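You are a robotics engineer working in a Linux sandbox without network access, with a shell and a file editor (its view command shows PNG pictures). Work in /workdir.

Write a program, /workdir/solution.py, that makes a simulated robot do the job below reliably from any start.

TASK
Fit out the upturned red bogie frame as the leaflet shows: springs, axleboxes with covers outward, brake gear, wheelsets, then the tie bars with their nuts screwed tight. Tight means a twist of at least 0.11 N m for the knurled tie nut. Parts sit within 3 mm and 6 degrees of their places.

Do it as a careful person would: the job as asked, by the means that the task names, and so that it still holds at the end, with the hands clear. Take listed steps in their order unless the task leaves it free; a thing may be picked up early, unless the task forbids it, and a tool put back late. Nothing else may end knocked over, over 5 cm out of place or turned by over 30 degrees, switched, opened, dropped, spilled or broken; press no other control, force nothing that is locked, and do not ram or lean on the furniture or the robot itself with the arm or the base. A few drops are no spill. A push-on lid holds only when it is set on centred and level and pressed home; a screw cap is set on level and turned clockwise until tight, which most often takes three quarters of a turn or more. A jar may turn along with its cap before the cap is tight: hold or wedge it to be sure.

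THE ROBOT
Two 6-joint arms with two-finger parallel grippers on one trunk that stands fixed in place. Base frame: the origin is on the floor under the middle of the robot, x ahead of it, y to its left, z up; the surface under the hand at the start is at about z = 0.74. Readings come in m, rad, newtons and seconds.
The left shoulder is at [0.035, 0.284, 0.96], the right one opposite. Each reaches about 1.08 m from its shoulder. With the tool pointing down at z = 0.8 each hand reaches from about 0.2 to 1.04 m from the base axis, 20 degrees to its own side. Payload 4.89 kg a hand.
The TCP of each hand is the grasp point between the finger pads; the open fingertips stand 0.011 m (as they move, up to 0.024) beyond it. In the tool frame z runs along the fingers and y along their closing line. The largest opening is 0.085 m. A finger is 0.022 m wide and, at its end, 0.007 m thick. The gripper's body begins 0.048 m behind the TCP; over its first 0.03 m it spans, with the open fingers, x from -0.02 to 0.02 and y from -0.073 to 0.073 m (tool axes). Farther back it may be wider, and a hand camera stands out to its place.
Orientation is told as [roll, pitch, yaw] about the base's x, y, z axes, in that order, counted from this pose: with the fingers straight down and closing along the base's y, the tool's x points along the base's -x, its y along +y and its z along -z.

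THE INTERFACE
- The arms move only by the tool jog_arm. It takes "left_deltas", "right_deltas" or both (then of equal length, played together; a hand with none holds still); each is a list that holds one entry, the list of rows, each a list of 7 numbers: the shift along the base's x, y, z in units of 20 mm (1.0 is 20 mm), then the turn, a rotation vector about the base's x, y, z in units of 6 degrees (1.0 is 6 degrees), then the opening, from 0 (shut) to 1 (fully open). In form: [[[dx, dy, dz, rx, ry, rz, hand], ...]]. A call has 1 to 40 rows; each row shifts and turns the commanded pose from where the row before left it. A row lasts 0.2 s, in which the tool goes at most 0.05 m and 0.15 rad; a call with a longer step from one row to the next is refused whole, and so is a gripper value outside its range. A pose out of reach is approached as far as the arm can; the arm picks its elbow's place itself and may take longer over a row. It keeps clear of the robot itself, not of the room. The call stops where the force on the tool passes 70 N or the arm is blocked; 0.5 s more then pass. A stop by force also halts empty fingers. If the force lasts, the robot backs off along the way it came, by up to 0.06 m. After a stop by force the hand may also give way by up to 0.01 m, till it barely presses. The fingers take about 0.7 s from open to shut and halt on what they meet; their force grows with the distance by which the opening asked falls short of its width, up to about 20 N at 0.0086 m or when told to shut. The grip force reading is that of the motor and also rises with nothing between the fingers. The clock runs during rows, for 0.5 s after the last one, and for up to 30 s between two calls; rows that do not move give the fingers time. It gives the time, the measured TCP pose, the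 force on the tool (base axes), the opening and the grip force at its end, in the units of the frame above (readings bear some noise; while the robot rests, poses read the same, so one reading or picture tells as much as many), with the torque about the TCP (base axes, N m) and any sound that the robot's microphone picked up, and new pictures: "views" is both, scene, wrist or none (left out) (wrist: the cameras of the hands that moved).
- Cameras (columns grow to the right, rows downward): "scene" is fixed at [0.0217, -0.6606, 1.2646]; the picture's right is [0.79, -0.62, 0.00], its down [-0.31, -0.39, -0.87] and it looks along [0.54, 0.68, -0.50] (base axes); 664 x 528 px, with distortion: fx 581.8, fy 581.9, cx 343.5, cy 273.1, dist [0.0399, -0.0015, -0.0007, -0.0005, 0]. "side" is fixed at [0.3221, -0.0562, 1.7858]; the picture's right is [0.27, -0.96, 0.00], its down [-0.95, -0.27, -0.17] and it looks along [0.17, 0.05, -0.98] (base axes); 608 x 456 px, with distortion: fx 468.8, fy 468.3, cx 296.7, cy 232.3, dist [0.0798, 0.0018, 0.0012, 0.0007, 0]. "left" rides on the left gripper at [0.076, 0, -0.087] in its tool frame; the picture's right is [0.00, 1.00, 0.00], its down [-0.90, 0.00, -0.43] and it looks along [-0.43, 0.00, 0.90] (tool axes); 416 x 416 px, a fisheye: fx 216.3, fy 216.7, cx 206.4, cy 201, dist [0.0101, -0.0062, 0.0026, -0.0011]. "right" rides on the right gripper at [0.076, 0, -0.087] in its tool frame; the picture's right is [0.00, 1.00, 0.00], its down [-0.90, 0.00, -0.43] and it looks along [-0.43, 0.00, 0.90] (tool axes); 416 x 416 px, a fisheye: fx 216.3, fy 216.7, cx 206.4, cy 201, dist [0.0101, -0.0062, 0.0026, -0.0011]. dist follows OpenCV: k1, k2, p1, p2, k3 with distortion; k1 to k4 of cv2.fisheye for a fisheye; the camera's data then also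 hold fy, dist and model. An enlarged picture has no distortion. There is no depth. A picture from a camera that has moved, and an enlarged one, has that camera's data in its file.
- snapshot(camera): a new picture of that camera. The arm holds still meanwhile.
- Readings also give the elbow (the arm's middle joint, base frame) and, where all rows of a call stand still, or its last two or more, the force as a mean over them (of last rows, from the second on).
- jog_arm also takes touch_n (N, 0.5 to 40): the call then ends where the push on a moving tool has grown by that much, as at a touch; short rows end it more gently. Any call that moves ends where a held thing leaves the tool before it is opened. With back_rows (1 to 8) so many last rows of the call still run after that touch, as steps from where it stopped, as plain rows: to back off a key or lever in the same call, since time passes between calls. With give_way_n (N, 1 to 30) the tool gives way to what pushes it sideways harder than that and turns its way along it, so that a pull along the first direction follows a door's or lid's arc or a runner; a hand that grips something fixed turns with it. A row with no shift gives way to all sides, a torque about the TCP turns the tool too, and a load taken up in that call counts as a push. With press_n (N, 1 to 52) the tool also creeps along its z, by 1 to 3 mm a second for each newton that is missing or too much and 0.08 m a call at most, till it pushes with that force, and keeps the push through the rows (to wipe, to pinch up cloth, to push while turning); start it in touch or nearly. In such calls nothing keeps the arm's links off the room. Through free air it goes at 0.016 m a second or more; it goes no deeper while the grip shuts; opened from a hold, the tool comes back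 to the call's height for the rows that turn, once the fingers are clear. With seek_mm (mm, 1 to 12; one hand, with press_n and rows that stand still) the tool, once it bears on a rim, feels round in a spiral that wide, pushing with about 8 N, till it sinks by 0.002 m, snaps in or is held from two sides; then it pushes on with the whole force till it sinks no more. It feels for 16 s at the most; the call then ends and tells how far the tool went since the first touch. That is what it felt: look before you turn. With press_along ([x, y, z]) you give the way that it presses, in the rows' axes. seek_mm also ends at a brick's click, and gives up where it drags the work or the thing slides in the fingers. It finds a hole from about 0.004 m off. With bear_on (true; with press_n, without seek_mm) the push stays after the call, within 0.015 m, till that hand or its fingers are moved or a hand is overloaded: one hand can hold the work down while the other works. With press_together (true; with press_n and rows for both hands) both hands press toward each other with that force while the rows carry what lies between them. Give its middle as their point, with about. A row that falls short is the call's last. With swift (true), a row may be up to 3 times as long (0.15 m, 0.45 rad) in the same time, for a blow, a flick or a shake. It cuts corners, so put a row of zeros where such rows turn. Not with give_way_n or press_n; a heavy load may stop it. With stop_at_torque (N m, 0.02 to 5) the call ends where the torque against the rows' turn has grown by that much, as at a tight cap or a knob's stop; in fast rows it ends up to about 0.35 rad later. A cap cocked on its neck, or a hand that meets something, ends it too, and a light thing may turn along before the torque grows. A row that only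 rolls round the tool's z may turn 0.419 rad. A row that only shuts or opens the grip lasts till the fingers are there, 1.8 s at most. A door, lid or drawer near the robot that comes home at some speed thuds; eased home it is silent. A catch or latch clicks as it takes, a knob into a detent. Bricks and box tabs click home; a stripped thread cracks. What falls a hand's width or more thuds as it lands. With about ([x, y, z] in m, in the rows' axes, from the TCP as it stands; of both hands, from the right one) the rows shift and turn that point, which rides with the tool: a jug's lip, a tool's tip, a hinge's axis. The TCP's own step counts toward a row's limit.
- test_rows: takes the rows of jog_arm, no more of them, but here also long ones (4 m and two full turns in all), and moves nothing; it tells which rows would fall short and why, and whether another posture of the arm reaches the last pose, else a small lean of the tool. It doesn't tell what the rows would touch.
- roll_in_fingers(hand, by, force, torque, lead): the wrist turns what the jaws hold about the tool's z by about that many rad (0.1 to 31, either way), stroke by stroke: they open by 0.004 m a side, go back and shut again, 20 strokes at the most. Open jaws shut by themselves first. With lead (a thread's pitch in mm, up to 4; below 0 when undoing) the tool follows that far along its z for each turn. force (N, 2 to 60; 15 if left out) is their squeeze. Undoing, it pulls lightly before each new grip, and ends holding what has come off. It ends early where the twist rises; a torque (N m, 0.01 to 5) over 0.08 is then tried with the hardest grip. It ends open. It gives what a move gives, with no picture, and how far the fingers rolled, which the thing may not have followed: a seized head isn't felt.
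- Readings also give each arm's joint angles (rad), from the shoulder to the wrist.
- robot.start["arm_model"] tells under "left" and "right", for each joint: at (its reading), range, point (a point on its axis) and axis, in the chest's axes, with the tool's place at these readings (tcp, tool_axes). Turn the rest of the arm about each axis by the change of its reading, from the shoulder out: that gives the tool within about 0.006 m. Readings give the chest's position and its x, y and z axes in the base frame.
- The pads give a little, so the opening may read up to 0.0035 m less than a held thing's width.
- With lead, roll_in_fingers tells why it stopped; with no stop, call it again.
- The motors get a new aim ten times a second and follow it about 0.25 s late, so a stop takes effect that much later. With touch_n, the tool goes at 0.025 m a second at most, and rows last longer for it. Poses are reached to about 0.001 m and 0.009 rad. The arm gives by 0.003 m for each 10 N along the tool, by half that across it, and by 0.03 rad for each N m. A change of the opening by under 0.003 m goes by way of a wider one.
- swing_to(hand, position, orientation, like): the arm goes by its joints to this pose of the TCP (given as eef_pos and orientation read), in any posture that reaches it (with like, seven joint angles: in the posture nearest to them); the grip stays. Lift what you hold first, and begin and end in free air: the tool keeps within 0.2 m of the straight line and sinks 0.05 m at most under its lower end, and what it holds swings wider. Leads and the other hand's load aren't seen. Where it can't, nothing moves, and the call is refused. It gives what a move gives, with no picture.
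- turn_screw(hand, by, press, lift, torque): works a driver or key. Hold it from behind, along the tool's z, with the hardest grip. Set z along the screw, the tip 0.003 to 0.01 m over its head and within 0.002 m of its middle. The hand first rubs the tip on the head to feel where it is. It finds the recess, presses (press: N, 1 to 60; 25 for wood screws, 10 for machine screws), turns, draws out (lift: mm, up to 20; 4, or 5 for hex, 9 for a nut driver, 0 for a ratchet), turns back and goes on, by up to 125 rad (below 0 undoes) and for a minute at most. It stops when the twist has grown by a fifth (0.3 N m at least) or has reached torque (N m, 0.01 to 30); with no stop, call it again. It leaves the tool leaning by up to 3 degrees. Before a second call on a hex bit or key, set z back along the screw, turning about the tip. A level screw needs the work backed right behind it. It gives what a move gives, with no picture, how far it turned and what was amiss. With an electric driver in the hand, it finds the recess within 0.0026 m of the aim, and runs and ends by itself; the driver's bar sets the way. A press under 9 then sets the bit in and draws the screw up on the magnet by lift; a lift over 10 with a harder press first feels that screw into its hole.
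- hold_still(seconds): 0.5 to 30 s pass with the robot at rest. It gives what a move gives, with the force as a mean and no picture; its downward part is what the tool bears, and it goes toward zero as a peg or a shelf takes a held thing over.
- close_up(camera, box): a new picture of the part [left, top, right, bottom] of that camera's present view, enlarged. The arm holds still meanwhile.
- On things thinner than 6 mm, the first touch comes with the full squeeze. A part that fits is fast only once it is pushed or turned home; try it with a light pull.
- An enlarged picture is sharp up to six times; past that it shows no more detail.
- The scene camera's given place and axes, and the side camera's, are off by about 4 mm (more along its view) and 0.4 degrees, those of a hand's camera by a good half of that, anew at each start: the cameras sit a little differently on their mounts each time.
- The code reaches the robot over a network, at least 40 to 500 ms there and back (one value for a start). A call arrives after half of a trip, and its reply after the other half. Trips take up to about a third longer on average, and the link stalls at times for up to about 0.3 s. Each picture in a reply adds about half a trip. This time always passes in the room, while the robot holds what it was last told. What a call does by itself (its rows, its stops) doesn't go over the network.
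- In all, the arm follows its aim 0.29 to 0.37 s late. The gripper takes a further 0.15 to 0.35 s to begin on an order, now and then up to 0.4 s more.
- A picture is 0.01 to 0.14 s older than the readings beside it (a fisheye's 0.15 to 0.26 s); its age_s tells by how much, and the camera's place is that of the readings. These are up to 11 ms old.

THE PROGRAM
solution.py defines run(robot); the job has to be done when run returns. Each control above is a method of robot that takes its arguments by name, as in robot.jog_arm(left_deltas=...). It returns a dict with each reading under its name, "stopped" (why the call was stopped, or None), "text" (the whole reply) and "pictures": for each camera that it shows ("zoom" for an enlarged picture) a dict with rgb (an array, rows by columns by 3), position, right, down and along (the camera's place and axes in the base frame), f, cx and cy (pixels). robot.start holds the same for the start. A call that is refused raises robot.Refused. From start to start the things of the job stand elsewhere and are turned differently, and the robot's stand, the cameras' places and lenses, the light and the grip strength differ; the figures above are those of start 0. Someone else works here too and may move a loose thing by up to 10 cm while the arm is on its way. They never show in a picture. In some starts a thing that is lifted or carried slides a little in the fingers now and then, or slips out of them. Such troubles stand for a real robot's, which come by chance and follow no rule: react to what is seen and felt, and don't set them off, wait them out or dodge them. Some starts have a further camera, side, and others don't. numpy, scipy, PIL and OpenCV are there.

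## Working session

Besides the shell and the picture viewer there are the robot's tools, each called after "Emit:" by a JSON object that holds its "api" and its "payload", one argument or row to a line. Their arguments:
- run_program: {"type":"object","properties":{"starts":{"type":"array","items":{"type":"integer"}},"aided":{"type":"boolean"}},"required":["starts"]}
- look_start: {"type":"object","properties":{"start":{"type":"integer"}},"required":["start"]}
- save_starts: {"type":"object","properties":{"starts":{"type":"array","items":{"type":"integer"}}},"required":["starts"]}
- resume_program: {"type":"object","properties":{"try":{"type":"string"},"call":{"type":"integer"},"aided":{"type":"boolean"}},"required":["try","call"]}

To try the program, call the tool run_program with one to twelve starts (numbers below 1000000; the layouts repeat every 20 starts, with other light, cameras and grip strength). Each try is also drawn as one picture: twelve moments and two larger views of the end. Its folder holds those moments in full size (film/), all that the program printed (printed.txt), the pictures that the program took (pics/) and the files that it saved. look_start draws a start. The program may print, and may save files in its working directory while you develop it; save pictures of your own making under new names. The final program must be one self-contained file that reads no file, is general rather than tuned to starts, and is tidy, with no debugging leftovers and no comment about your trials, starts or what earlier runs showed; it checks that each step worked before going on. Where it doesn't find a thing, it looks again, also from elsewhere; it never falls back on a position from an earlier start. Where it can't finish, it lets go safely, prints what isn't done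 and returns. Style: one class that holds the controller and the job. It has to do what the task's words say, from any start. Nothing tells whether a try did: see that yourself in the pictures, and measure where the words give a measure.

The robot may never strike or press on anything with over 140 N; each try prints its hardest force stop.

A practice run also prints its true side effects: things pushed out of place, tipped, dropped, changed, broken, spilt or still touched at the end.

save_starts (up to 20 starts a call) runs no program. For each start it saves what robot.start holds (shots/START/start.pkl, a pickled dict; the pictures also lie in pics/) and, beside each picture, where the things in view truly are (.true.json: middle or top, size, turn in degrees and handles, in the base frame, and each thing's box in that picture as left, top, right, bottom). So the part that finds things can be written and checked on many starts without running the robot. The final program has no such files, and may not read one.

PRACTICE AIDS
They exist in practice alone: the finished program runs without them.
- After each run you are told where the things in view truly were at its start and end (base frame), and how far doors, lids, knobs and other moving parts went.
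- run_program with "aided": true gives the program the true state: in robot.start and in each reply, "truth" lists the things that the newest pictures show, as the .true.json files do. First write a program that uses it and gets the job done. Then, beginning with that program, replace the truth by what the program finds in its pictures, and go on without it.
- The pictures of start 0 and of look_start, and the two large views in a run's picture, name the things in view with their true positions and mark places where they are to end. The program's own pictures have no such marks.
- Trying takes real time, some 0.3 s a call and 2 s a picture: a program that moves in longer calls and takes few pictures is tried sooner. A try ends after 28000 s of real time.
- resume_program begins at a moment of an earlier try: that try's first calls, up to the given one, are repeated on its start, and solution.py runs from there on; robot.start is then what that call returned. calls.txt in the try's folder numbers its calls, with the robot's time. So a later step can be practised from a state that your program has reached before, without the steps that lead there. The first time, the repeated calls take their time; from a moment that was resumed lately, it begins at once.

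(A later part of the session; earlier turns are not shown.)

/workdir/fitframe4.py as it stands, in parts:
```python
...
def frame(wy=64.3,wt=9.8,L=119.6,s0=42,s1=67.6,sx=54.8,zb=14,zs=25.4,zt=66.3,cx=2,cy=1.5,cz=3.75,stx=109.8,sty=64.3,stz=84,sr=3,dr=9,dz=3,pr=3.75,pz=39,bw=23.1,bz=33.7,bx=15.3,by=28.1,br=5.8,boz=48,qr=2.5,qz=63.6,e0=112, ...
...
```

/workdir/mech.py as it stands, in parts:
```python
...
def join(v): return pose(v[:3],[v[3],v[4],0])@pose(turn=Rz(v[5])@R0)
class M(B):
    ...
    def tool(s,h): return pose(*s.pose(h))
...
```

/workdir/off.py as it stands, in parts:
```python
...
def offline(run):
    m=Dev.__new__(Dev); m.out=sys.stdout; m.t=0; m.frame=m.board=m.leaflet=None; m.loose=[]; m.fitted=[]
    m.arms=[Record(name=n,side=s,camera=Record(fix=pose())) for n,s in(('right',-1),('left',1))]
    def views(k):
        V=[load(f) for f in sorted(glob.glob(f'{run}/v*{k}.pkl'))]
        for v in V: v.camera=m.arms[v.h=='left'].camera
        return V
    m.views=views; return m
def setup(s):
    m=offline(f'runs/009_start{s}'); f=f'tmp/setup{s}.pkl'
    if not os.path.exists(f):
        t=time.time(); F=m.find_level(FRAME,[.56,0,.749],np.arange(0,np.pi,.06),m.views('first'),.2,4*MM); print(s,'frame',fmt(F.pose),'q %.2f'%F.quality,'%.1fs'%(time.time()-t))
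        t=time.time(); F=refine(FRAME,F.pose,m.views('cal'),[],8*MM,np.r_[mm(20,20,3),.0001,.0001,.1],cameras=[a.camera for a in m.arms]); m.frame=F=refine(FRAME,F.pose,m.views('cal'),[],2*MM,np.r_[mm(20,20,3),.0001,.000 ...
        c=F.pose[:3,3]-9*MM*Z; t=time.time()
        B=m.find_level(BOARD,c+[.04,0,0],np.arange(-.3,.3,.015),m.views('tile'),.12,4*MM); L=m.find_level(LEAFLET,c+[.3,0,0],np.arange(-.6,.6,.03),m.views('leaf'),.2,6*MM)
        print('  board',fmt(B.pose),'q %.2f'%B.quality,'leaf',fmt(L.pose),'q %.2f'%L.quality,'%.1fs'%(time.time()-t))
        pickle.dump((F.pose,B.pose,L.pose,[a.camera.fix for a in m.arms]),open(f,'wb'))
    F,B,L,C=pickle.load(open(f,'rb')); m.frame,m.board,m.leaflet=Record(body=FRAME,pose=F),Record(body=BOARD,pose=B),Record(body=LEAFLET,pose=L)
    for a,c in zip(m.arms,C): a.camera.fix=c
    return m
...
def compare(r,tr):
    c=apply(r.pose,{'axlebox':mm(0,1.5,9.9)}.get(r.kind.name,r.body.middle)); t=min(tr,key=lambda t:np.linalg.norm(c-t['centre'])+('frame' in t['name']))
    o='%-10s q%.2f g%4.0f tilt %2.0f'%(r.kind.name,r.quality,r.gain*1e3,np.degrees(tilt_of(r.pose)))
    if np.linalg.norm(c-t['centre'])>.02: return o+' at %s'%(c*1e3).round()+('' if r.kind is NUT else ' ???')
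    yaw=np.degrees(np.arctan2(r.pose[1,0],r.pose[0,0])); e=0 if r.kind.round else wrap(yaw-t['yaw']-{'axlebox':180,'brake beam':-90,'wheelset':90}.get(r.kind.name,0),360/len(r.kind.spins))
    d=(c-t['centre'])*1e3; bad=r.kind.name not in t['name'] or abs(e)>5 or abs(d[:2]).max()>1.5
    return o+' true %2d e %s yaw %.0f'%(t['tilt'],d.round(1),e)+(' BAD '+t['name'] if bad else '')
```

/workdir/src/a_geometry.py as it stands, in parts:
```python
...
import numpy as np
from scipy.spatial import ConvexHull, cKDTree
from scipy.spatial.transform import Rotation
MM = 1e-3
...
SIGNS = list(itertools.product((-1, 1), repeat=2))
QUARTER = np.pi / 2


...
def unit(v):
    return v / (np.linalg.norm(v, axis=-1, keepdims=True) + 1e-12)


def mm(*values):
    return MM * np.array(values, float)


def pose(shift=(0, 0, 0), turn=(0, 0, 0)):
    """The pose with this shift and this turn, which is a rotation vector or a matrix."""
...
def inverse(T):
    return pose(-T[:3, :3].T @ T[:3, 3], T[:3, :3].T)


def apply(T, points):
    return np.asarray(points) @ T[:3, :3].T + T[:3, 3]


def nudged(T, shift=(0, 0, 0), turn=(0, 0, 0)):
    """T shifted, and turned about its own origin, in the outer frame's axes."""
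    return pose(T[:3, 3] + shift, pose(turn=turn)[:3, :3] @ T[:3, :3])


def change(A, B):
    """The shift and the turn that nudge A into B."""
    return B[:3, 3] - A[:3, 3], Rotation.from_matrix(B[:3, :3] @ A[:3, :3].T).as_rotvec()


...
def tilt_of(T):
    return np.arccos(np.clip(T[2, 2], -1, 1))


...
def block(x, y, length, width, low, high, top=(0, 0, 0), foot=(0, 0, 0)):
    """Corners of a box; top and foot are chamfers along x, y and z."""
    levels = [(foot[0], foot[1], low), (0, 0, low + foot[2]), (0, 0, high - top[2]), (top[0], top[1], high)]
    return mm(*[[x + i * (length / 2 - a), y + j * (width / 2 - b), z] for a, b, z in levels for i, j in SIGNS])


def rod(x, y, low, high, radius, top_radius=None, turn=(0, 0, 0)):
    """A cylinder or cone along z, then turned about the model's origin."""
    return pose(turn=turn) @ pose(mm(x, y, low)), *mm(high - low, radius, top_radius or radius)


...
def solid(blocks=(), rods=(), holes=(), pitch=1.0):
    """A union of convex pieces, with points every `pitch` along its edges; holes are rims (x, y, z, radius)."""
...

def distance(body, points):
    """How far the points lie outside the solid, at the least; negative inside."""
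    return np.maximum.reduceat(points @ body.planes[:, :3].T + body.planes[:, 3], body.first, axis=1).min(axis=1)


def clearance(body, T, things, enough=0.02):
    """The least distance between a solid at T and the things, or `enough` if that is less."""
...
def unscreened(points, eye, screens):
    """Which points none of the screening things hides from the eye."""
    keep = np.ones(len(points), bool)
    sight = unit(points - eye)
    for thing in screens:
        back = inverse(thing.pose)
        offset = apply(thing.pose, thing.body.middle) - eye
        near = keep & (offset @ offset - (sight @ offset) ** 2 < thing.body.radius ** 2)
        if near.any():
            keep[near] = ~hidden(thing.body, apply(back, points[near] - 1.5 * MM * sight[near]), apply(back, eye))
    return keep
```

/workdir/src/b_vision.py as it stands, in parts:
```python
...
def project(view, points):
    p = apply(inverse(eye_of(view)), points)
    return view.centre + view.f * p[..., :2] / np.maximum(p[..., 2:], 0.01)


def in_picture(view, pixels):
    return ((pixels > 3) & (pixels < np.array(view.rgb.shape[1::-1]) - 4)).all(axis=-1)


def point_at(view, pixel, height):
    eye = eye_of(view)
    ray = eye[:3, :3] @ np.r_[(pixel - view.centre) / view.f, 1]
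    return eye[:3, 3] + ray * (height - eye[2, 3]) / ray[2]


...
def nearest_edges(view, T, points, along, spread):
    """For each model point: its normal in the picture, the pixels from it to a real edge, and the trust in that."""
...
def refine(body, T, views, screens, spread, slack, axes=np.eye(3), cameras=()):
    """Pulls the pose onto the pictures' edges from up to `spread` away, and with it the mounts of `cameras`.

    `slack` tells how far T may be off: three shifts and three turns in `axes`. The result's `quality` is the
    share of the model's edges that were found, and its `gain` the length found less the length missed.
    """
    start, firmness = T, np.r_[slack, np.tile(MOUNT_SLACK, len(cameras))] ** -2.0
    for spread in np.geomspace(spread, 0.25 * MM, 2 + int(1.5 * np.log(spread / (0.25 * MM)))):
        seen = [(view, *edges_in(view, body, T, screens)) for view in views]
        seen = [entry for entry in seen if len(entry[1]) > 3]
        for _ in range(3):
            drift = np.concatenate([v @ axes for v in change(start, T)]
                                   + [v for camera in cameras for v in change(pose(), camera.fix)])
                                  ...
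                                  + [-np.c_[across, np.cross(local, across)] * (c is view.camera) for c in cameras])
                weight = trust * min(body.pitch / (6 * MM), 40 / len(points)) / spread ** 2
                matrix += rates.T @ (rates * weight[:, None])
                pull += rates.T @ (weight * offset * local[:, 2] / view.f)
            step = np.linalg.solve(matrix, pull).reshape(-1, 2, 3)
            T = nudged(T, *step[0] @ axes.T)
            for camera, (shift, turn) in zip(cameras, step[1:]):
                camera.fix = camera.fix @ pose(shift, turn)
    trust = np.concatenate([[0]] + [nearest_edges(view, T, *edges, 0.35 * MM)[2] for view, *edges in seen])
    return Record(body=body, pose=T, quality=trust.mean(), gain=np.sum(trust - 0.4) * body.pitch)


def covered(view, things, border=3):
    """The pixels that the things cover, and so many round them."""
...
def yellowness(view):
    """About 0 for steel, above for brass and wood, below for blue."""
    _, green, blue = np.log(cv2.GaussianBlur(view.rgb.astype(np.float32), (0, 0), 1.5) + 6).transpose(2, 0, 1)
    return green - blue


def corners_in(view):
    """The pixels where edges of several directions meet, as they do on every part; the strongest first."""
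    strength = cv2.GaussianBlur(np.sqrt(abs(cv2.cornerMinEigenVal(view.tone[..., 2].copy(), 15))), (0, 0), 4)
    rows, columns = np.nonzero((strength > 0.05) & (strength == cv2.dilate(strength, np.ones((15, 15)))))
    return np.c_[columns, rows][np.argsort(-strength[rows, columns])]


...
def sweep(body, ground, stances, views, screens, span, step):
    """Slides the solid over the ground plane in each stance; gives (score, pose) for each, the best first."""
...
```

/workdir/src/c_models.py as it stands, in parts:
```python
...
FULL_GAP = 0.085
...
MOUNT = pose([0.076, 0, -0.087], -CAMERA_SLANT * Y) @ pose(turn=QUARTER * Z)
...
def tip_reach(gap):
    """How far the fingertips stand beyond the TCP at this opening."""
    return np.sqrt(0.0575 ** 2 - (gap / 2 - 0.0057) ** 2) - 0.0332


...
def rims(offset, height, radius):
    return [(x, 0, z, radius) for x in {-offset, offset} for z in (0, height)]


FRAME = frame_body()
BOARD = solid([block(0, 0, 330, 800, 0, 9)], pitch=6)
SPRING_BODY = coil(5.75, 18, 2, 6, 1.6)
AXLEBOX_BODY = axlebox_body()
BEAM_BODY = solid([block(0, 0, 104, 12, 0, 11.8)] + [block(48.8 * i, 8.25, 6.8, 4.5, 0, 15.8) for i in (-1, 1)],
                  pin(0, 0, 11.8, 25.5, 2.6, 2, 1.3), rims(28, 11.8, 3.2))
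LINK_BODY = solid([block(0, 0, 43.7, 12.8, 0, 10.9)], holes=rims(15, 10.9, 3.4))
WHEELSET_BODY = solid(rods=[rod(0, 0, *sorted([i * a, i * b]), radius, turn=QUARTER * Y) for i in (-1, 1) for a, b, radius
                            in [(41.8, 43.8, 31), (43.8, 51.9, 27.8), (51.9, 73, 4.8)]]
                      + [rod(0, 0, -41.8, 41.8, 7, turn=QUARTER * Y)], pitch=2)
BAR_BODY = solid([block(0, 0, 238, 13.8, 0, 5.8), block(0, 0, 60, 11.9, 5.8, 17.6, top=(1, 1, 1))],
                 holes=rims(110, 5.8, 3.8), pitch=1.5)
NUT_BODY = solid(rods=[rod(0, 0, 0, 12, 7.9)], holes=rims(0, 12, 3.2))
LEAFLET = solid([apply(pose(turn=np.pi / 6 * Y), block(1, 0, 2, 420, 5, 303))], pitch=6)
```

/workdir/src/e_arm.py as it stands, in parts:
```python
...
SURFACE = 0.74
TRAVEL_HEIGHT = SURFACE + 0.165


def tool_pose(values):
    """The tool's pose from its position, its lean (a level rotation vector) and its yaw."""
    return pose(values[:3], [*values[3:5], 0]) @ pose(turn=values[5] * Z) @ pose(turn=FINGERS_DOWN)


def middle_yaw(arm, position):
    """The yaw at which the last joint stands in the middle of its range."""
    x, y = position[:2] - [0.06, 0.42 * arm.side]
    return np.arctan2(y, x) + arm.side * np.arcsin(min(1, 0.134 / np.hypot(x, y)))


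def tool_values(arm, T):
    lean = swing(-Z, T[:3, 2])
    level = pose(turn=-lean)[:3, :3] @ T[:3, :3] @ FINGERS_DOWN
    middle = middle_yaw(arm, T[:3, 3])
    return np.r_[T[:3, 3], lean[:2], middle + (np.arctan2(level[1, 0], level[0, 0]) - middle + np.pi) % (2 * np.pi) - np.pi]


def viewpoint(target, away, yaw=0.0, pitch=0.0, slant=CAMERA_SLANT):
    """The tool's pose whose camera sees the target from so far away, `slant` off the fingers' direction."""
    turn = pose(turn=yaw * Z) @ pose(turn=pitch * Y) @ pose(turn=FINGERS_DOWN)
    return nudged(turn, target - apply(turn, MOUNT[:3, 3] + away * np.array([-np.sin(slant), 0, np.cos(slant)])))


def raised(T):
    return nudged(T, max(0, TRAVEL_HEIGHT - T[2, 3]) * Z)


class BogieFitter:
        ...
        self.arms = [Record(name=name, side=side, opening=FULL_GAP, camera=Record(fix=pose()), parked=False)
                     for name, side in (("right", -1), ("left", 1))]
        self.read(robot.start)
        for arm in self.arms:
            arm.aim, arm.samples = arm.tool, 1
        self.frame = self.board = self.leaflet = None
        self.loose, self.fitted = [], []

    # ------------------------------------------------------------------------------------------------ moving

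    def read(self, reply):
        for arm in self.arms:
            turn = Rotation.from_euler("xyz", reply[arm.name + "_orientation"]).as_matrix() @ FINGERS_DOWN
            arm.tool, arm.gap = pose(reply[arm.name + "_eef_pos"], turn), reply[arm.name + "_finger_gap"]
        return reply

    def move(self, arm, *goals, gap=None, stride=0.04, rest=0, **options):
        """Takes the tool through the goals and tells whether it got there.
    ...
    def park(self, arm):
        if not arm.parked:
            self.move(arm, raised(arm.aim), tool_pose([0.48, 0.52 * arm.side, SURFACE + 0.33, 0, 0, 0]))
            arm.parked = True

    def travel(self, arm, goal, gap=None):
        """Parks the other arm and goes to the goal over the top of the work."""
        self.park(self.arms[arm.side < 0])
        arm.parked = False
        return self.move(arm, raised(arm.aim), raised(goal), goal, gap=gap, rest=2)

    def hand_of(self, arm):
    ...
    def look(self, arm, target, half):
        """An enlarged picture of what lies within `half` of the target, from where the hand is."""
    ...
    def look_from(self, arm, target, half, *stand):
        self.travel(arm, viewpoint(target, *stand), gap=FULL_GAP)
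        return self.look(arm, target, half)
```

```bash
cd /workdir && python - <<'EOF'
import re
def sub(f,a,b):
    s=open(f).read(); assert s.count(a)==1,(f,a,s.count(a)); open(f,'w').write(s.replace(a,b))
sub('src/a_geometry.py','from scipy.spatial import ConvexHull, cKDTree','from scipy.spatial import ConvexHull')
sub('src/a_geometry.py','def distance(body, points):','def middle_of(thing):\n    return apply(thing.pose, thing.body.middle)\n\n\ndef distance(body, points):')
sub('src/a_geometry.py','offset = apply(thing.pose, thing.body.middle) - eye','offset = middle_of(thing) - eye')
f='src/c_models.py'
sub(f,'block(0, 0, 330, 800, 0, 9)','block(0, 0, 329.5, 800, 0, 9)')
s=open(f).read(); i=s.index('WHEELSET_BODY ='); j=s.index('NUT_BODY =')
s=s[:i]+'''WHEELSET_BODY = solid(rods=[rod(0, 0, *sorted([i * a, i * b]), radius, turn=QUARTER * Y) for i in (-1, 1) for a, b, radius
                            in [(41.6, 43.8, 30.5), (43.8, 51.3, 27.5), (41.4, 51.5, 23.5), (51.5, 72.4, 4.8)]]
                      + [rod(0, 0, -41.4, 41.4, 7, turn=QUARTER * Y)], pitch=2)
CHOCKS = solid([block(0, 20 * j, 125, 7, -31, -25) for j in (-1, 1)], pitch=3)
BAR_BODY = solid([block(0, 0, 237.7, 13.8, 0, 5.3), block(0, 0, 59.4, 11, 5.3, 15.8)], holes=rims(110, 5.3, 3.2), pitch=1.5)
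'''+s[j:]
open(f,'w').write(s)
EOF
cat > src/d_kinds.py <<'EOF'


def spins(count, span=2 * np.pi):
    return [pose(turn=span * k / count * Z) for k in range(count)]


def stances(body, turns, yaws):
    """The poses in which the solid lies on the plane z = 0 after each of the turns, at each of the yaws."""
    rests = [pose(turn=turn) @ pose(-body.middle) for turn in turns]
    return [yaw @ nudged(rest, -apply(rest, body.corners)[:, 2].min() * Z) for rest in rests for yaw in yaws]


def seats(x, y, z, heading=lambda i, j: 0):
    """The mirrored places of a kind of part in the frame; `heading` counts quarter turns."""
    return [pose(mm(x * i, y * j, z), heading(i, j) * QUARTER * Z) for i, j in SIGNS if (x or i > 0) and (y or j > 0)]


def pinch(point, axis, width, depth, shifts=(0,)):
    """A way to hold a part: the tips go `depth` past the point, which may lie `shifts` off the pads' middle."""
    return Record(point=mm(*point), axis=axis, width=width * MM, depth=depth * MM, shifts=mm(*shifts))


def kind_of_part(name, body, colour, symmetry, step, tumbles, holds, places, gates, reversible=False, proud=0):
    """A kind of part.

    symmetry: in how many turns about z it looks the same; reversible: whether it does so upside down.
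    step: the grain of the search for it; tumbles: the quarter turns that lay it on its other sides.
    gates: the heights over its place where it enters something; proud: how far over it the part first rests.
    """
    span = np.pi if symmetry == 2 else 2 * np.pi
    headings = spins(min(90, round(0.4 * span * body.radius / (step * MM))), span)
    flips = [pose(), pose(2 * body.middle, np.pi * X)][:1 + reversible]
    tumbles = [QUARTER * turn for turn in tumbles]
    return Record(name=name, body=body, colour=colour, round=symmetry > 2, step=step * MM, tumbles=tumbles,
                  twins=np.array([spin @ flip for flip in flips for spin in spins(symmetry)]),
                  upright=stances(body, [0 * X], spins(4) if symmetry > 2 else headings),
                  fallen=stances(body, tumbles, spins(24) if symmetry > 2 else headings),
                  holds=holds, seats=places, gates=mm(*gates), proud=proud * MM)


BRASS, BLUE, STEEL = (0.25, 9), (-9, -0.12), (-0.15, 0.25)
SPRING = kind_of_part("spring", SPRING_BODY, BRASS, 24, 0.7, [X],
                      [pinch((0, 0, 9), Y, 13.7, 4, (0, 3, -3, 6, -6))], seats(55, 64, 26), (44, 17), True)
AXLEBOX = kind_of_part("axlebox", AXLEBOX_BODY, BRASS, 1, 1.2, [X, -X, Y, 2 * X],
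                       [pinch((0, 1.5, 10), Y, 23, 4), pinch((0, 0, 9), X, 32, 4)],
                       seats(55, 64, 44, lambda i, j: 1 - j), (25,))
BEAM = kind_of_part("brake beam", BEAM_BODY, BLUE, 1, 1.5, [X, -X, 2 * X],
                    [pinch((0, 0, 6), Y, 12, 4, (0, 14, -14)), pinch((0, 0, 19), X, 5.2, 4, (0, 6, -6))],
                    seats(15, 0, 48, lambda i, j: -i), (19,))
LINK = kind_of_part("brake link", LINK_BODY, BRASS, 2, 1, [X],
                    [pinch((0, 0, 5.5), Y, 12.8, 3.3, (0, 6, -6)), pinch((0, 0, 5.5), X, 43.7, 3.3, (0, 6, -6))],
                    seats(0, 0, 60), (17,), True)
WHEELSET = kind_of_part("wheelset", WHEELSET_BODY, STEEL, 2, 3, [],
                        [pinch((0, 0, 0), Y, 13.7, 10)], seats(55, 0, 59, lambda i, j: 1), (16,))
BAR = kind_of_part("tie bar", BAR_BODY, STEEL, 2, 2, [X],
                   [pinch((0, 0, 11), Y, 11.9, 3.5, (0, 12, -12)), pinch((0, 0, 11), X, 60, 3, (0, 6, -6))],
                   seats(0, 64, 66.2), (21,))
NUT = kind_of_part("nut", NUT_BODY, BRASS, 24, 0.7, [X],
                   [pinch((0, 0, 6), Y, 15.3, 4, (0, 3, -3, 6, -6))], seats(110, 64, 72), (15,), True, 6)
KINDS = [SPRING, AXLEBOX, BEAM, LINK, WHEELSET, BAR, NUT]

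LEVEL_SLACK = np.r_[mm(10, 10, 0.3), 0.001, 0.001, 0.3]
TILTED_SLACK = np.r_[mm(5, 5, 3), 0.15, 0.15, 0.3]
HELD_SLACK = np.r_[mm(0.8, 0.3, 3), 0.004, 0.04, 0.006]
EOF
python - <<'EOF'
def sub(f,a,b):
    s=open(f).read(); assert s.count(a)==1,(f,a,s.count(a)); open(f,'w').write(s.replace(a,b))
f='/workdir/src/e_arm.py'
s=open(f).read(); i=s.index('def raised(T):'); j=s.index('    # ------------------------------------------------------------------------------------------------ moving')
s=s[:i]+'''def in_reach(arm, T):
    """Whether the arm is long enough for this pose of the tool, with its wrist above the work."""
    wrist = apply(T, -0.242 * Z)
    aside = pose(turn=middle_yaw(arm, wrist) * Z)[:3, 1]
    forearm_end = wrist - 0.1 * unit(np.cross(T[:3, 2], aside)) + WRIST_OFFSET * arm.side * aside
    return np.linalg.norm(forearm_end - arm.shoulder) < 0.795 and forearm_end[2] > SURFACE + 0.15


def leaned(arm, T, pivot):
    """The tool's pose, leaned about the pivot as far as it takes to reach it."""
    axis = unit(np.cross(pivot - arm.shoulder, Z))
    leans = (pose(pivot, angle * axis) @ pose(-pivot) @ T for angle in np.arange(0, 1, 0.04))
    return next((lean for lean in leans if in_reach(arm, lean)), T)


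def raised(arm, T):
    T = nudged(T, max(0, TRAVEL_HEIGHT - T[2, 3]) * Z)
    return leaned(arm, T, T[:3, 3])


def grips(part, holds, yaw):
    """Ways to pinch the part, the plainest and nearest to the yaw first; `held` is its pose in the shut hand."""
    facing, options = tool_pose([0, 0, 0, 0, 0, yaw])[:3, 1], []
    for rank, hold in enumerate(holds):
        for spin in spins(24 if part.kind.round else 2):
            closing = (part.pose @ spin)[:3, :3] @ hold.axis
            down, slope = unit(closing * closing[2] - Z), np.arcsin(np.clip(closing[2], -1, 1))
            square = pose(apply(part.pose, hold.point), np.c_[np.cross(closing, down), closing, down])
            options += [(0.5 * rank + abs(slope) - 0.05 * facing @ closing + 3 * abs(roll) + 2 * abs(lean)
                         + 40 * abs(shift) + 150 * lift + cramp, hold, square, roll, lean, shift, lift, play, margin)
                        for roll in ((0,) if part.kind.round else (0, 0.2, -0.2, 0.4, -0.4)) if abs(slope) < 0.8
                        for lean in (0, 0.15, -0.15, 0.3, -0.3, 0.6, -0.6, 0.95, -0.95)
                        for shift in hold.shifts for lift in mm(0, 2, 4)
                        for play, margin, cramp in ((16, 7, 0), (14, 2.5, 0.25), (8, 2, 0.6))]
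    for _, hold, square, roll, lean, shift, lift, play, margin in sorted(options, key=lambda option: option[0]):
        offset = pose(turn=lean * Y) @ pose([shift, 0, hold.depth - lift - tip_reach(hold.width)])
        yield Record(tool=square @ pose(turn=roll * X) @ offset, held=inverse(square @ offset) @ part.pose,
                     width=hold.width, gap=hold.width + play * MM, margin=margin * MM)


def require(condition, complaint):
    if not condition:
        raise RuntimeError(complaint)


class BogieFitter:
    """Drives both arms through the job. A step that didn't work raises RuntimeError and is tried anew."""

    def __init__(self, robot):
        self.robot = robot
        self.arms = [Record(name=name, side=side, shoulder=np.array([0.06, 0.42 * side, 0.96]), opening=FULL_GAP,
                            camera=Record(fix=pose()), parked=False, load=None, grip=None)
                     for name, side in (("right", -1), ("left", 1))]
        self.read(robot.start)
        for arm in self.arms:
            arm.aim, arm.samples = arm.tool, 1
        self.frame = self.board = None
        self.fixtures, self.loose, self.fitted = [], [], []

'''+s[j:]
open(f,'w').write(s)
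sub(f,'TRAVEL_HEIGHT = SURFACE + 0.165\n','TRAVEL_HEIGHT = SURFACE + 0.165\nWRIST_OFFSET = 0.134\nRELEASE_PLAY = 8 * MM\nTOUCH = 5\nNUT_TORQUE = 0.15\n')
sub(f,'position[:2] - [0.06, 0.42 * arm.side]','position[:2] - arm.shoulder[:2]')
sub(f,'min(1, 0.134 / np.hypot(x, y))','min(1, WRIST_OFFSET / np.hypot(x, y))')
sub(f,'self.move(arm, raised(arm.aim), tool_pose([0.48','self.move(arm, raised(arm, arm.aim), tool_pose([0.48')
sub(f,'''        return self.move(arm, raised(arm.aim), raised(goal), goal, gap=gap, rest=2)
''','''        self.move(arm, raised(arm, arm.aim), raised(arm, goal), goal, gap=gap, rest=2)

    def settle(self, arm, goal):
        """Waits till the tool stands right on the goal."""
        for _ in range(5):
            error = change(arm.tool, goal)[0]
            require(np.linalg.norm(error) < 7 * MM, "the hand didn't get to its place")
            if np.linalg.norm(error * [1, 1, 0.5]) < 0.6 * MM:
                return
            self.move(arm, goal)

    def arm_for(self, point):
        return min(self.arms, key=lambda arm: np.linalg.norm(point - arm.shoulder) + 0.04 * arm.parked)
''')
sub(f,'''        self.travel(arm, viewpoint(target, *stand), gap=FULL_GAP)
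        return self.look(arm, target, half)
''','''        self.travel(arm, leaned(arm, viewpoint(target, *stand), target), gap=0 if arm.load else FULL_GAP)
        return self.look(arm, target, half)

    def look_round(self, arm, thing):
        """Two pictures of the thing, from the sides where the least stands in the way."""
        middle, radius, points = middle_of(thing), thing.body.radius, apply(thing.pose, thing.body.points)
        stands = [(0.24 + 0.8 * radius, yaw, 0, 0.55 - 1.3 * radius)
                  for yaw in middle_yaw(arm, middle) + np.arange(-2.4, 2.5, 0.8)]
        turns = abs(np.array(stands)[:, 1] - tool_values(arm, arm.aim)[5])
        eyes = [apply(leaned(arm, viewpoint(middle, *stand), middle), MOUNT[:3, 3]) for stand in stands]
        worth = [unscreened(points, eye, self.things(but=thing)).mean() for eye in eyes] - 0.03 * turns
        first = np.argmax(worth[:-2] + worth[2:])
        return [self.look_from(arm, middle, radius + 0.03, *stands[k]) for k in sorted([first, first + 2], key=turns.item)]
''')
EOF
cat > src/f_scene.py <<'EOF'

    # ------------------------------------------------------------------------------------------------ the bench

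    def things(self, but=None):
        return [thing for thing in (self.frame, *self.fixtures, *self.fitted, *self.loose) if thing is not but]

    def forget(self, part):
        self.loose = [other for other in self.loose if other is not part]

    def find_level(self, body, around, yaws, views, span, step):
        """The best match of a large solid that stands level near a point."""
        seeds = sweep(body, pose(around), [pose(turn=yaw * Z) for yaw in yaws], views, [], span, step)
        screens = [] if body is FRAME else [self.frame]
        return max((refine(body, T, views, screens, 2 * step, np.r_[mm(50, 50, 0.01), 1e-5, 1e-5, 0.3])
                    for _, T in seeds[:3]), key=lambda match: match.gain)

    def set_frame(self, match):
        self.frame = match
        for part in self.fitted:
            part.pose = match.pose @ part.seat

    def find_frame(self, arms, cameras=()):
        """Looks for the frame from above, then measures it from several sides; that also trues the `cameras`."""
        for x, y in (0.56, 0), (0.5, 0.15), (0.5, -0.15), (0.7, 0.1), (0.7, -0.1):
            around = np.array([x, y, SURFACE + BOARD_SIZE[2]])
            view = self.look_from(arms[0], around + 0.03 * Z, 0.27, 0.5, 0, 0, 0.3)
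            match = self.find_level(FRAME, around, np.arange(0, np.pi, 0.06), [view], 0.2, 4 * MM)
            if match.quality < 0.4:
                continue
            views = [self.look_from(arm, match.pose[:3, 3] + [0, aside, 0.05], 0.42 * away, away, yaw, pitch)
                     for arm in arms for away, yaw, pitch, aside in
                     [(0.27, 1.5, 0.44, -0.04), (0.25, 1.5, -0.15, 0.05), (0.24, 0, -0.2, 0.06 * arm.side),
                      (0.25, -1.5, -0.15, -0.05), (0.38, -1.5, 0.44, 0)]]
            for spread in mm(8, 2):
                self.set_frame(match)
                match = refine(FRAME, match.pose, views, self.fitted, spread, np.r_[mm(20, 20, 3), 1e-4, 1e-4, 0.1],
                               cameras=cameras)
            if match.quality > 0.45:
                return self.set_frame(match)
        raise RuntimeError("the frame wasn't found")

    def follow_frame(self, views, screens):
        """Trues the frame's pose on close pictures, and tells whether it is still there."""
        slack = np.r_[mm(2, 2, 0.05), 1e-5, 1e-5, 0.006]
        match = max((refine(FRAME, self.frame.pose, views, [*self.fitted, *screens], spread, slack * spread / MM)
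                     for spread in mm(0.8, 4)), key=lambda match: match.quality)
        if match.quality > 0.42:
            self.set_frame(match)
        return match.quality > 0.42

    def find_leaflet(self):
        """The leaflet stands close behind the board, and the hand has to keep off it."""
        foot = self.frame.pose[:3, 3] + [0.3, 0, -BOARD_SIZE[2]]
        for arm in self.arms[::-1]:
            view = self.look_from(arm, foot + [0.03, 0, 0.11], 0.3, 0.5, 0, -0.3, 0.3)
            match = self.find_level(LEAFLET, foot, np.arange(-0.6, 0.6, 0.03), [view], 0.2, 6 * MM)
            if match.quality > 0.4:
                return self.fixtures.append(match)

    def look_over(self, point, yaw):
        arm = self.arm_for(point)
        return self.look_from(arm, point, 0.15, 0.42, -arm.side * yaw, np.clip(1.5 * (0.6 - point[0]), 0, 0.35))

    def survey(self, lap):
        """Looks over the whole bench, in each lap from another side and farther out."""
        middle = self.frame.pose[:3, 3]
        strips = np.linspace(0.4 + 0.04 * lap, -0.4 - 0.04 * lap, 5)
        views = [self.look_over(middle + [x, y, 0], 0.9 * lap)
                 for k, y in enumerate(strips) for x in (-0.07, 0.17 + 0.03 * lap)[::(-1) ** k]]
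        if not self.board:
            match = self.find_level(BOARD, middle + [0.04, 0, -BOARD_SIZE[2]], np.arange(-0.3, 0.3, 0.015), views, 0.12, 4 * MM)
            self.board = match if match.quality > 0.4 else None
        if self.board:
            self.scan(views, thorough=lap > 0)

    # ------------------------------------------------------------------------------------------------ finding parts

    def grounds(self, point, body, span):
        """The planes that a part near the point may rest on, with their slack: level, or over the board's edge."""
        x, y, _ = apply(inverse(self.frame.pose), point)
        found = [(self.frame.pose @ pose([x, y, 14 * MM]), LEVEL_SLACK)] * int(abs(x) < 0.135 and abs(y) < 0.085)
        local = apply(inverse(self.board.pose), point) * [1, 1, 0]
        beyond = abs(local[:2]) - BOARD_SIZE[:2]
        levels = [BOARD_SIZE[2]] * int(beyond.max() < span) + [0] * int(beyond.max() > -span)
        found += [(self.board.pose @ pose(local + level * Z), LEVEL_SLACK) for level in levels]
        for axis in np.nonzero((beyond > -span) & (beyond < body.radius + span))[0]:
            out = np.eye(3)[axis] * np.sign(local[axis])
            edge = local - beyond[axis] * out + BOARD_SIZE[2] * Z
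            found += [(self.board.pose @ pose(edge, slope * np.cross(Z, out)) @ pose(beyond[axis] * out), TILTED_SLACK)
                      for slope in ((0.08, 0.22, 0.38) if body.radius > 0.03 else (0.27, 0.5))]
        return found

    def credit(self, match):
        """The match's gain, less a share where the board and the table wouldn't bear the part in that pose."""
        on_board = inverse(self.board.pose) @ match.pose
        low = apply(on_board, match.body.corners)[:, 2].min()
        gap = clearance(match.body, match.pose, [self.board, self.frame])
        over = (abs(apply(on_board, match.body.middle)[:2]) < BOARD_SIZE[:2] + 2 * MM).all()
        borne = (low < 3 * MM and gap < 2 * MM) if match.tilted else (over or low < 3 * MM)
        return match.gain * (1 - 0.06 * match.tilted) * (1 if borne and gap > -2.5 * MM else 0.8)

    def identify(self, point, kinds, views, span, fallen, hints=()):
        """The part that best explains the pictures, with its middle near the point or about as a hint has it.

        Without a span, the point may lie anywhere on the part.
        """
        screens, matches = self.things(), []

        def try_pose(kind, T, slack):
            match = refine(kind.body, T, views, screens, kind.step, slack)
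            matches.append(Record(**vars(match), kind=kind, tilted=slack is TILTED_SLACK, sure=False, troubles=0))

        for kind in kinds:
            poses, within = kind.upright + kind.fallen * (fallen or kind.round), span or kind.body.radius
            seeds = [(score, T, slack) for ground, slack in self.grounds(point, kind.body, min(within, 0.025))
                     for score, T in sweep(kind.body, ground, poses, views, screens, within, kind.step)[:4]]
            for _, T, slack in sorted(seeds, key=lambda seed: -seed[0])[:7 if span else 3]:
                try_pose(kind, T, slack)
        for hint in hints:
            try_pose(hint.kind, hint.pose, TILTED_SLACK)
        best = max(matches, key=self.credit)
        for spin in spins(2) if span else ():
            for slack in (TILTED_SLACK, LEVEL_SLACK)[:2 - best.tilted]:
                try_pose(best.kind, best.pose @ spin, slack)
        return max(matches, key=self.credit)

    def scan(self, views, thorough):
        """Notes the parts that these pictures show and that aren't known yet."""
        border = 0.12 if thorough else 0.07
        spots = []
        for view in views:
            tint = np.pad(yellowness(view), 7, mode="edge")
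            for column, row in corners_in(view):
                point = point_at(view, np.array([column, row]), SURFACE + 0.018)
                x, y, _ = apply(inverse(self.board.pose), point)
                if -BOARD_SIZE[0] - 0.035 < x < BOARD_SIZE[0] + 0.2 and abs(y) < BOARD_SIZE[1] + border:
                    spots.append((view, row, column, point, tint[row:row + 15, column:column + 15]))
        for colour in STEEL, BLUE, BRASS:
            kinds, tried = [kind for kind in KINDS if kind.colour is colour], []
            apart = min(kind.body.radius for kind in kinds) / 2
            for view, row, column, point, tint in spots:
                if (np.mean((tint > colour[0]) & (tint < colour[1])) < 0.3
                        or any(np.linalg.norm(point - other) < apart for other in tried)
                        or covered(view, [view.hand, *self.things()], 5)[row, column]):
                    continue
                tried.append(point)
                near = [other for other in views if in_picture(other, project(other, point + apart * AROUND)).any()]
                match = self.identify(point, kinds, near, None, thorough)
                if match.quality > 0.45 and match.gain > 0.01 and colour[0] < tint_of(match, near) < colour[1]:
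                    self.loose.append(match)

    def inspect(self, guess):
        """Measures a loose part anew from close by; where it isn't there, looks over the surroundings."""
        point = middle_of(guess)
        views = self.look_round(self.arm_for(point), guess)
        self.forget(guess)
        kinds = [kind for kind in KINDS if kind is guess.kind or kind.colour is guess.kind.colour is BRASS]
        part = self.identify(point, kinds, views, 0.012, False, [guess])
        if part.quality < 0.62:
            part = self.identify(point, kinds, views, 0.022, True, [guess])
        if part.quality > 0.48:
            part.sure, part.troubles = True, guess.troubles
            self.loose.append(part)
            return part
        return None

    def find(self, kind):
        """A loose part of this kind, freshly measured."""
        def priority(part):
            way = min(np.linalg.norm(middle_of(part) - arm.tool[:3, 3]) for arm in self.arms)
            return (0, part.troubles, way) if part.kind is kind else (1, part.quality)

        for lap in 1, 2, 3:
            while suspects := [part for part in self.loose
                               if part.kind is kind or part.kind.colour is kind.colour is BRASS and not part.sure]:
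                part = self.inspect(min(suspects, key=priority))
                if part and part.kind is kind:
                    return part
            require(lap < 3, f"no {kind.name} was found")
            self.survey(lap)
EOF
python - <<'EOF'
def sub(f,a,b):
    s=open(f).read(); assert s.count(a)==1,(f,a,s.count(a)); open(f,'w').write(s.replace(a,b))
sub('/workdir/src/c_models.py','SPRING_BODY =','BOARD_SIZE = BOARD.corners.max(axis=0)\nSPRING_BODY =')
sub('/workdir/src/a_geometry.py','QUARTER = np.pi / 2\n','AROUND = np.array([X, Y, -X, -Y])\nQUARTER = np.pi / 2\n')
sub('/workdir/src/b_vision.py','def corners_in(view):','''def tint_of(thing, views):
    return np.median(np.concatenate([yellowness(view)[covered(view, [thing], 0)] for view in views]))


def corners_in(view):''')
sub('/workdir/off.py',"m.frame=m.board=m.leaflet=None; m.loose=[]","m.frame=m.board=None; m.fixtures=[]; m.loose=[]")
sub('/workdir/off.py',"Record(name=n,side=s,camera","Record(name=n,side=s,shoulder=np.array([.06,.42*s,.96]),parked=False,aim=tool_pose([.5,0,1,0,0,0]),camera")
sub('/workdir/off.py',"m.frame,m.board,m.leaflet=Record(body=FRAME,pose=F),Record(body=BOARD,pose=B),Record(body=LEAFLET,pose=L)","m.frame,m.board,m.fixtures=Record(body=FRAME,pose=F),Record(body=BOARD,pose=B),[Record(body=LEAFLET,pose=L)]")
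sub('/workdir/off.py',"360/len(r.kind.spins)","360/min(2,len(r.kind.twins))")
EOF
cat > ed.py <<'EOF'
def sub(f,a,b):
    f=f if '.' in f else __import__('glob').glob('/workdir/src/%s_*.py'%f)[0]
    s=open(f).read(); assert s.count(a)==1,(f,a,s.count(a)); open(f,'w').write(s.replace(a,b))
def between(f,a,b,new):
    f=f if '.' in f else __import__('glob').glob('/workdir/src/%s_*.py'%f)[0]
    s=open(f).read(); i=s.index(a); j=s.index(b,i) if b else len(s); open(f,'w').write(s[:i]+new+s[j:])
EOF
cat > t7.py <<'EOF'
from off import *
for s in map(int,sys.argv[1:]):
    m=setup(s); tr=truths(s); V=m.views('tile'); t=time.time(); ident=m.identify; rej=[]
    def idf(p,k,v,*a):
        r=ident(p,k,v,*a); r.tint=tint_of(r,v); rej.append(r); return r
    m.identify=idf; m.scan(V,False); print('==',s,'%.1fs'%(time.time()-t),[sum(p.kind is k for p in m.loose) for k in KINDS])
    print('  ok ',' '.join('%s %.0f/%.0f/%.0f'%(k.name[-4:],*[100*min(getattr(p,a) for p in m.loose if p.kind is k) for a in('quality','tint')],100*max(p.tint for p in m.loose if p.kind is k)) for k in KINDS if any(p.kind is k for p in m.loose)))
    for p in m.loose:
        o=compare(p,tr)
        if 'BAD' in o or '???' in o or (p.kind is NUT and tilt_of(p.pose)>.1): print('    ',o)
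    print('  rej',' '.join('%s %.0f/%.0f'%(r.kind.name[-4:],100*r.quality,100*r.tint) for r in rej if not any(r is p for p in m.loose)))
EOF
python t7.py 4 5 6 7 > tmp/o1 2>&1 & python t7.py 8 13 17 > tmp/o2 2>&1; wait; cat tmp/o1 tmp/o2
```

```text
== 4 29.3s [4, 4, 2, 2, 2, 2, 4]
  ok  ring 48/102/112 ebox 54/60/74 beam 68/-35/-31 link 46/36/91 lset 59/20/21  bar 49/6/8 nut 70/76/90
     tie bar    q0.49 g  90 tilt  0 at [603. 457. 748.] ???
     spring     q0.79 g 120 tilt 15 true  0 e [ 3.2  2.  -4.5] yaw 0 BAD yellow coil spring
     spring     q0.85 g 123 tilt 16 true  0 e [ 2.5 -0.9 -1.4] yaw 0 BAD yellow coil spring
     brake link q0.46 g  23 tilt 15 at [490. -26. 756.] ???
  rej  bar 40/6  bar 38/6  bar 38/6 lset 27/8  bar 33/6  bar 29/6  bar 32/33  bar 27/6  bar 36/7  bar 32/32  bar 32/6 lset 34/8 nut 59/7 link 34/22
== 5 19.7s [3, 4, 1, 3, 2, 6, 5]
  ok  ring 49/96/112 ebox 56/53/63 beam 75/-37/-37 link 51/33/78 lset 59/13/14  bar 46/2/9 nut 54/41/87
     tie bar    q0.50 g  95 tilt  0 at [ 554. -457.  748.] ???
     tie bar    q0.49 g 132 tilt  2 at [ 392. -139.  740.] ???
     tie bar    q0.49 g  84 tilt 15 at [394.   6. 746.] ???
     tie bar    q0.46 g  71 tilt  0 at [782.  96. 749.] ???
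     brake link q0.53 g  32 tilt  0 at [ 737. -444.  755.] ???
     axlebox    q0.66 g 113 tilt  0 true  0 e [ 2.2 -0.4 -8.8] yaw -1 BAD bronze axlebox
     brake link q0.51 g  26 tilt  0 at [458. 344. 755.] ???
     nut        q0.54 g  10 tilt 90 at [499. 151. 757.]
  rej  bar 44/10  bar 52/34 link 51/11 nut 52/42
== 6 26.9s [4, 4, 2, 1, 2, 3, 6]
  ok  ring 56/72/101 ebox 53/63/64 beam 61/-33/-29 link 76/89/89 lset 54/21/21  bar 49/7/11 nut 63/29/89
     tie bar    q0.49 g  90 tilt  1 at [ 394. -417.  741.] ???
     nut        q0.69 g  47 tilt 90 at [ 423. -305.  748.]
     nut        q0.63 g  24 tilt 90 at [ 442. -444.  757.]
     nut        q0.63 g  24 tilt 81 at [440. 343. 760.]
  rej  bar 42/28  bar 33/10  bar 44/10 lset 26/25  bar 37/14  bar 26/27  bar 26/4  bar 29/8  bar 37/12 nut 59/2 ebox 40/10 nut 59/6
== 7 18.9s [4, 4, 0, 1, 2, 4, 4]
  ok  ring 47/97/111 ebox 61/64/71 link 77/91/91 lset 59/23/23  bar 46/4/17 nut 74/86/97
     tie bar    q0.46 g  83 tilt  0 at [677. 443. 757.] ???
     tie bar    q0.52 g 183 tilt 21 at [527. 325. 753.] ???
  rej  bar 32/4 beam 48/4 nut 49/36 ebox 43/24 nut 53/4 link 34/25
== 8 31.5s [4, 4, 2, 2, 2, 5, 4]
  ok  ring 52/76/105 ebox 56/45/68 beam 73/-35/-32 link 47/30/80 lset 61/20/20  bar 49/4/12 nut 73/76/93
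     tie bar    q0.49 g  90 tilt  0 at [ 553. -406.  748.] ???
     tie bar    q0.58 g 182 tilt  7 at [393. -24. 741.] ???
     tie bar    q0.56 g 154 tilt  3 at [392. 378. 741.] ???
     spring     q0.55 g  94 tilt 90 true 90 e [-1.6  2.2  0.7] yaw 0 BAD yellow coil spring
     brake link q0.47 g  14 tilt  0 at [439. 379. 754.] ???
  rej  bar 42/12  bar 44/5  bar 42/34  bar 46/33  bar 25/3 lset 21/9  bar 40/12 nut 62/4 link 53/11 nut 39/33 ebox 43/11
== 13 18.7s [3, 4, 2, 1, 2, 4, 4]
  ok  ring 47/81/94 ebox 58/43/60 beam 81/-39/-36 link 74/88/88 lset 65/17/17  bar 47/-2/4 nut 65/72/81
     tie bar    q0.57 g 258 tilt 22 at [ 526. -241.  754.] ???
     tie bar    q0.47 g  68 tilt  0 at [652. 458. 748.] ???
     axlebox    q0.59 g 101 tilt  0 true  0 e [ 5.7  1.2 -8.8] yaw 0 BAD bronze axlebox
     nut        q0.65 g  30 tilt 104 at [ 872. -117.  756.]
     axlebox    q0.58 g  76 tilt 14 true 29 e [0.8 0.3 0.1] yaw -178 BAD bronze axlebox
  rej  bar 53/32  bar 27/-6  bar 36/-4  bar 35/-2 link 42/18 nut 56/-1 link 31/19
== 17 19.9s [4, 4, 2, 3, 2, 3, 4]
  ok  ring 47/75/114 ebox 55/60/67 beam 67/-42/-33 link 49/32/90 lset 58/19/19  bar 57/6/9 nut 71/75/93
     tie bar    q0.57 g 189 tilt 36 at [804. -18. 745.] ???
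     brake link q0.49 g  22 tilt 27 at [ 371. -403.  748.] ???
     brake link q0.50 g  22 tilt  0 at [406. 443. 755.] ???
  rej  bar 54/43  bar 43/5  bar 30/5  bar 50/34  bar 45/36  bar 30/34 nut 30/36 link 45/15
```

```bash
cd /workdir && python - <<'EOF'
from ed import *
sub('b','''    trust = np.concatenate([[0]] + [nearest_edges(view, T, *edges, 0.35 * MM)[2] for view, *edges in seen])
    return Record(body=body, pose=T, quality=trust.mean(), gain=np.sum(trust - 0.4) * body.pitch)
''','''    trust = np.concatenate([[0]] + [nearest_edges(view, T, *edges, 0.35 * MM)[2] for view, *edges in seen])
    ways = np.concatenate([[[1, 1]]] + [along[:, :2] ** 2 for *_, along in seen])
    return Record(body=body, pose=T, quality=min(trust @ ways / ways.sum(axis=0)), gain=np.sum(trust - 0.4) * body.pitch)
''')
sub('b','''share of the model's edges that were found, and its `gain` the length found less the length missed.''','''share of the model's edges that were found, lengthwise or crosswise, whichever is less; its `gain` is the length
    found less the length missed.''')
sub('f','''        for colour in STEEL, BLUE, BRASS:
            kinds, tried = [kind for kind in KINDS if kind.colour is colour], []
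            apart = min(kind.body.radius for kind in kinds) / 2
''','''        for kinds in [WHEELSET], [BEAM], BRASS_KINDS, [BAR]:
            colour, apart, tried = kinds[0].colour, min(kind.body.radius for kind in kinds) / 2, []
''')
sub('f','match.quality > 0.45 and match.gain > 0.01 and colour[0] < tint_of(match, near) < colour[1]','match.quality > 0.38 and match.kind.colour[0] < tint_of(match, near) < match.kind.colour[1]')
sub('f','[kind for kind in KINDS if kind is guess.kind or kind.colour is guess.kind.colour is BRASS]','BRASS_KINDS if is_brass(guess.kind) else [guess.kind]')
sub('f','part.kind.colour is kind.colour is BRASS and','is_brass(kind) and is_brass(part.kind) and')
sub('d','BRASS, BLUE, STEEL = (0.25, 9), (-9, -0.12), (-0.15, 0.25)','BRASS, BRONZE, BLUE, STEEL = (0.45, 9), (0.3, 9), (-9, -0.12), (-0.15, 0.3)')
sub('d','AXLEBOX_BODY, BRASS','AXLEBOX_BODY, BRONZE')
sub('d','\nLEVEL_SLACK =','BRASS_KINDS = [AXLEBOX, SPRING, LINK, NUT]\n\nLEVEL_SLACK =')
open('src/d_kinds.py','a').write('\n\ndef is_brass(kind):\n    return kind.colour[0] > 0\n')
EOF
python t7.py 4 5 6 7 > tmp/o1 2>&1 & python t7.py 8 13 17 > tmp/o2 2>&1; wait; cat tmp/o1 tmp/o2
```

```text
== 4 29.6s [4, 4, 2, 1, 2, 1, 4]
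  ok  ring 41/102/112 ebox 55/60/74 beam 58/-35/-31 link 75/91/91 lset 40/20/21  bar 66/8/8 nut 62/76/90
     spring     q0.78 g 120 tilt 15 true  0 e [ 3.2  2.  -4.5] yaw 0 BAD yellow coil spring
     spring     q0.85 g 123 tilt 16 true  0 e [ 2.5 -0.9 -1.4] yaw 0 BAD yellow coil spring
  rej lset 3/13 lset 5/37 lset 9/35 lset 7/18 lset 21/8 lset 8/36 lset 3/35 lset 16/13 lset 9/38 lset 7/33 lset 4/24 lset 0/8 lset 2/22 lset 5/38 lset 2/19 lset 4/22 lset 10/8 nut 72/7 link 15/36 link 29/13 link 29/22 nut 70/6  bar 19/6  bar 0/6  bar 0/6  bar 5/6  bar 4/6  bar 10/6  bar 9/6  bar 4/6
== 5 26.0s [2, 4, 2, 1, 2, 2, 4]
  ok  ring 43/101/112 ebox 57/53/63 beam 59/-40/-37 link 66/78/78 lset 48/13/14  bar 69/6/7 nut 71/76/87
     axlebox    q0.67 g 113 tilt  0 true  0 e [ 2.2 -0.4 -8.8] yaw -1 BAD bronze axlebox
  rej lset 11/9 lset 19/2 lset 6/37 lset 3/5 lset 2/28 lset 14/14 lset 16/35 lset 21/24 lset 1/4 lset 9/16 lset 3/20 lset 1/6 lset 3/5 lset 2/9 lset 6/12 lset 7/17 link 26/36 link 22/33 nut 20/5 link 34/11 link 17/6 nut 23/5 nut 25/36 nut 20/35 link 33/34 link 22/6 nut 42/41 nut 37/42  bar 0/10  bar 0/9  bar 0/9  bar 11/10
== 6 27.9s [4, 4, 2, 1, 1, 2, 4]
  ok  ring 52/72/101 ebox 50/63/64 beam 50/-33/-29 link 69/89/89 lset 57/21/21  bar 67/7/7 nut 66/53/89
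     nut        q0.66 g  47 tilt 90 at [ 423. -305.  748.]
  rej lset 20/3 lset 11/35 lset 1/7 lset 3/7 lset 1/10 lset 5/25 lset 10/12 lset 2/6 lset 11/36 lset 3/24 lset 1/6 lset 6/32 lset 3/25 lset 3/32 lset 1/34 lset 5/36 lset 32/21 lset 1/34 lset 29/23 lset 2/31 link 26/9 nut 63/33 nut 39/30 nut 32/29 link 15/11 nut 30/31 nut 35/39 nut 67/31 nut 39/26 nut 39/30 nut 57/9 link 15/11 nut 35/39 nut 71/6  bar 0/11  bar 8/10  bar 14/12  bar 0/14  bar 13/24  bar 22/31
== 7 17.2s [4, 4, 2, 1, 2, 2, 4]
  ok  ring 40/97/111 ebox 51/64/71 beam 68/-33/-30 link 78/91/91 lset 51/23/23  bar 75/15/15 nut 67/86/97
  rej lset 0/15 lset 2/15 lset 1/14 lset 1/14 lset 2/39 lset 5/14 lset 3/14 lset 11/14 lset 3/31 lset 8/13 lset 2/14 lset 4/31 lset 3/31 nut 43/36 ebox 40/24 link 30/25  bar 0/4
== 8 22.7s [4, 4, 2, 1, 2, 2, 4]
  ok  ring 44/76/105 ebox 53/45/68 beam 64/-35/-32 link 69/80/80 lset 39/20/20  bar 69/8/9 nut 72/76/93
     spring     q0.46 g  94 tilt 90 true 90 e [-1.6  2.2  0.7] yaw 0 BAD yellow coil spring
  rej lset 19/4 lset 17/37 lset 6/32 lset 6/32 lset 5/14 lset 16/37 lset 1/8 lset 0/27 lset 6/7 lset 6/7 lset 8/18 lset 19/5 lset 7/25 lset 5/26 lset 8/26 lset 3/4 lset 0/9 lset 5/33 nut 66/4 nut 26/33 link 38/30 ebox 23/11  bar 0/12  bar 0/12  bar 3/12  bar 1/12
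== 13 18.5s [4, 4, 2, 1, 2, 2, 4]
  ok  ring 45/79/94 ebox 56/43/60 beam 70/-39/-36 link 74/88/88 lset 56/17/17  bar 61/2/4 nut 49/72/81
     axlebox    q0.56 g 101 tilt  0 true  0 e [ 5.7  1.2 -8.8] yaw 0 BAD bronze axlebox
     nut        q0.49 g  30 tilt 104 at [ 872. -117.  756.]
     axlebox    q0.59 g  76 tilt 14 true 29 e [ 0.8  0.3 -0.1] yaw -178 BAD bronze axlebox
  rej lset 19/32 lset 1/26 lset 11/3 lset 4/3 lset 1/9 lset 13/25 lset 9/3 lset 2/22 lset 1/19 lset 21/3 lset 8/15 lset 12/26 lset 8/6 lset 13/26 lset 11/23 link 14/18 link 28/19  bar 5/-2  bar 1/-2
== 17 20.4s [4, 4, 2, 1, 2, 2, 4]
  ok  ring 43/75/114 ebox 45/60/67 beam 63/-42/-33 link 77/90/90 lset 40/19/19  bar 64/8/9 nut 62/75/93
  rej lset 25/44 lset 14/6 lset 2/6 lset 5/14 lset 11/38 lset 7/7 lset 1/28 lset 4/4 lset 1/4 lset 5/7 lset 3/4 lset 19/38 lset 23/11 lset 5/26 lset 7/36 lset 7/39 lset 7/39 link 21/41 link 35/32 nut 17/36 link 9/15  bar 31/43  bar 0/5  bar 13/31
```

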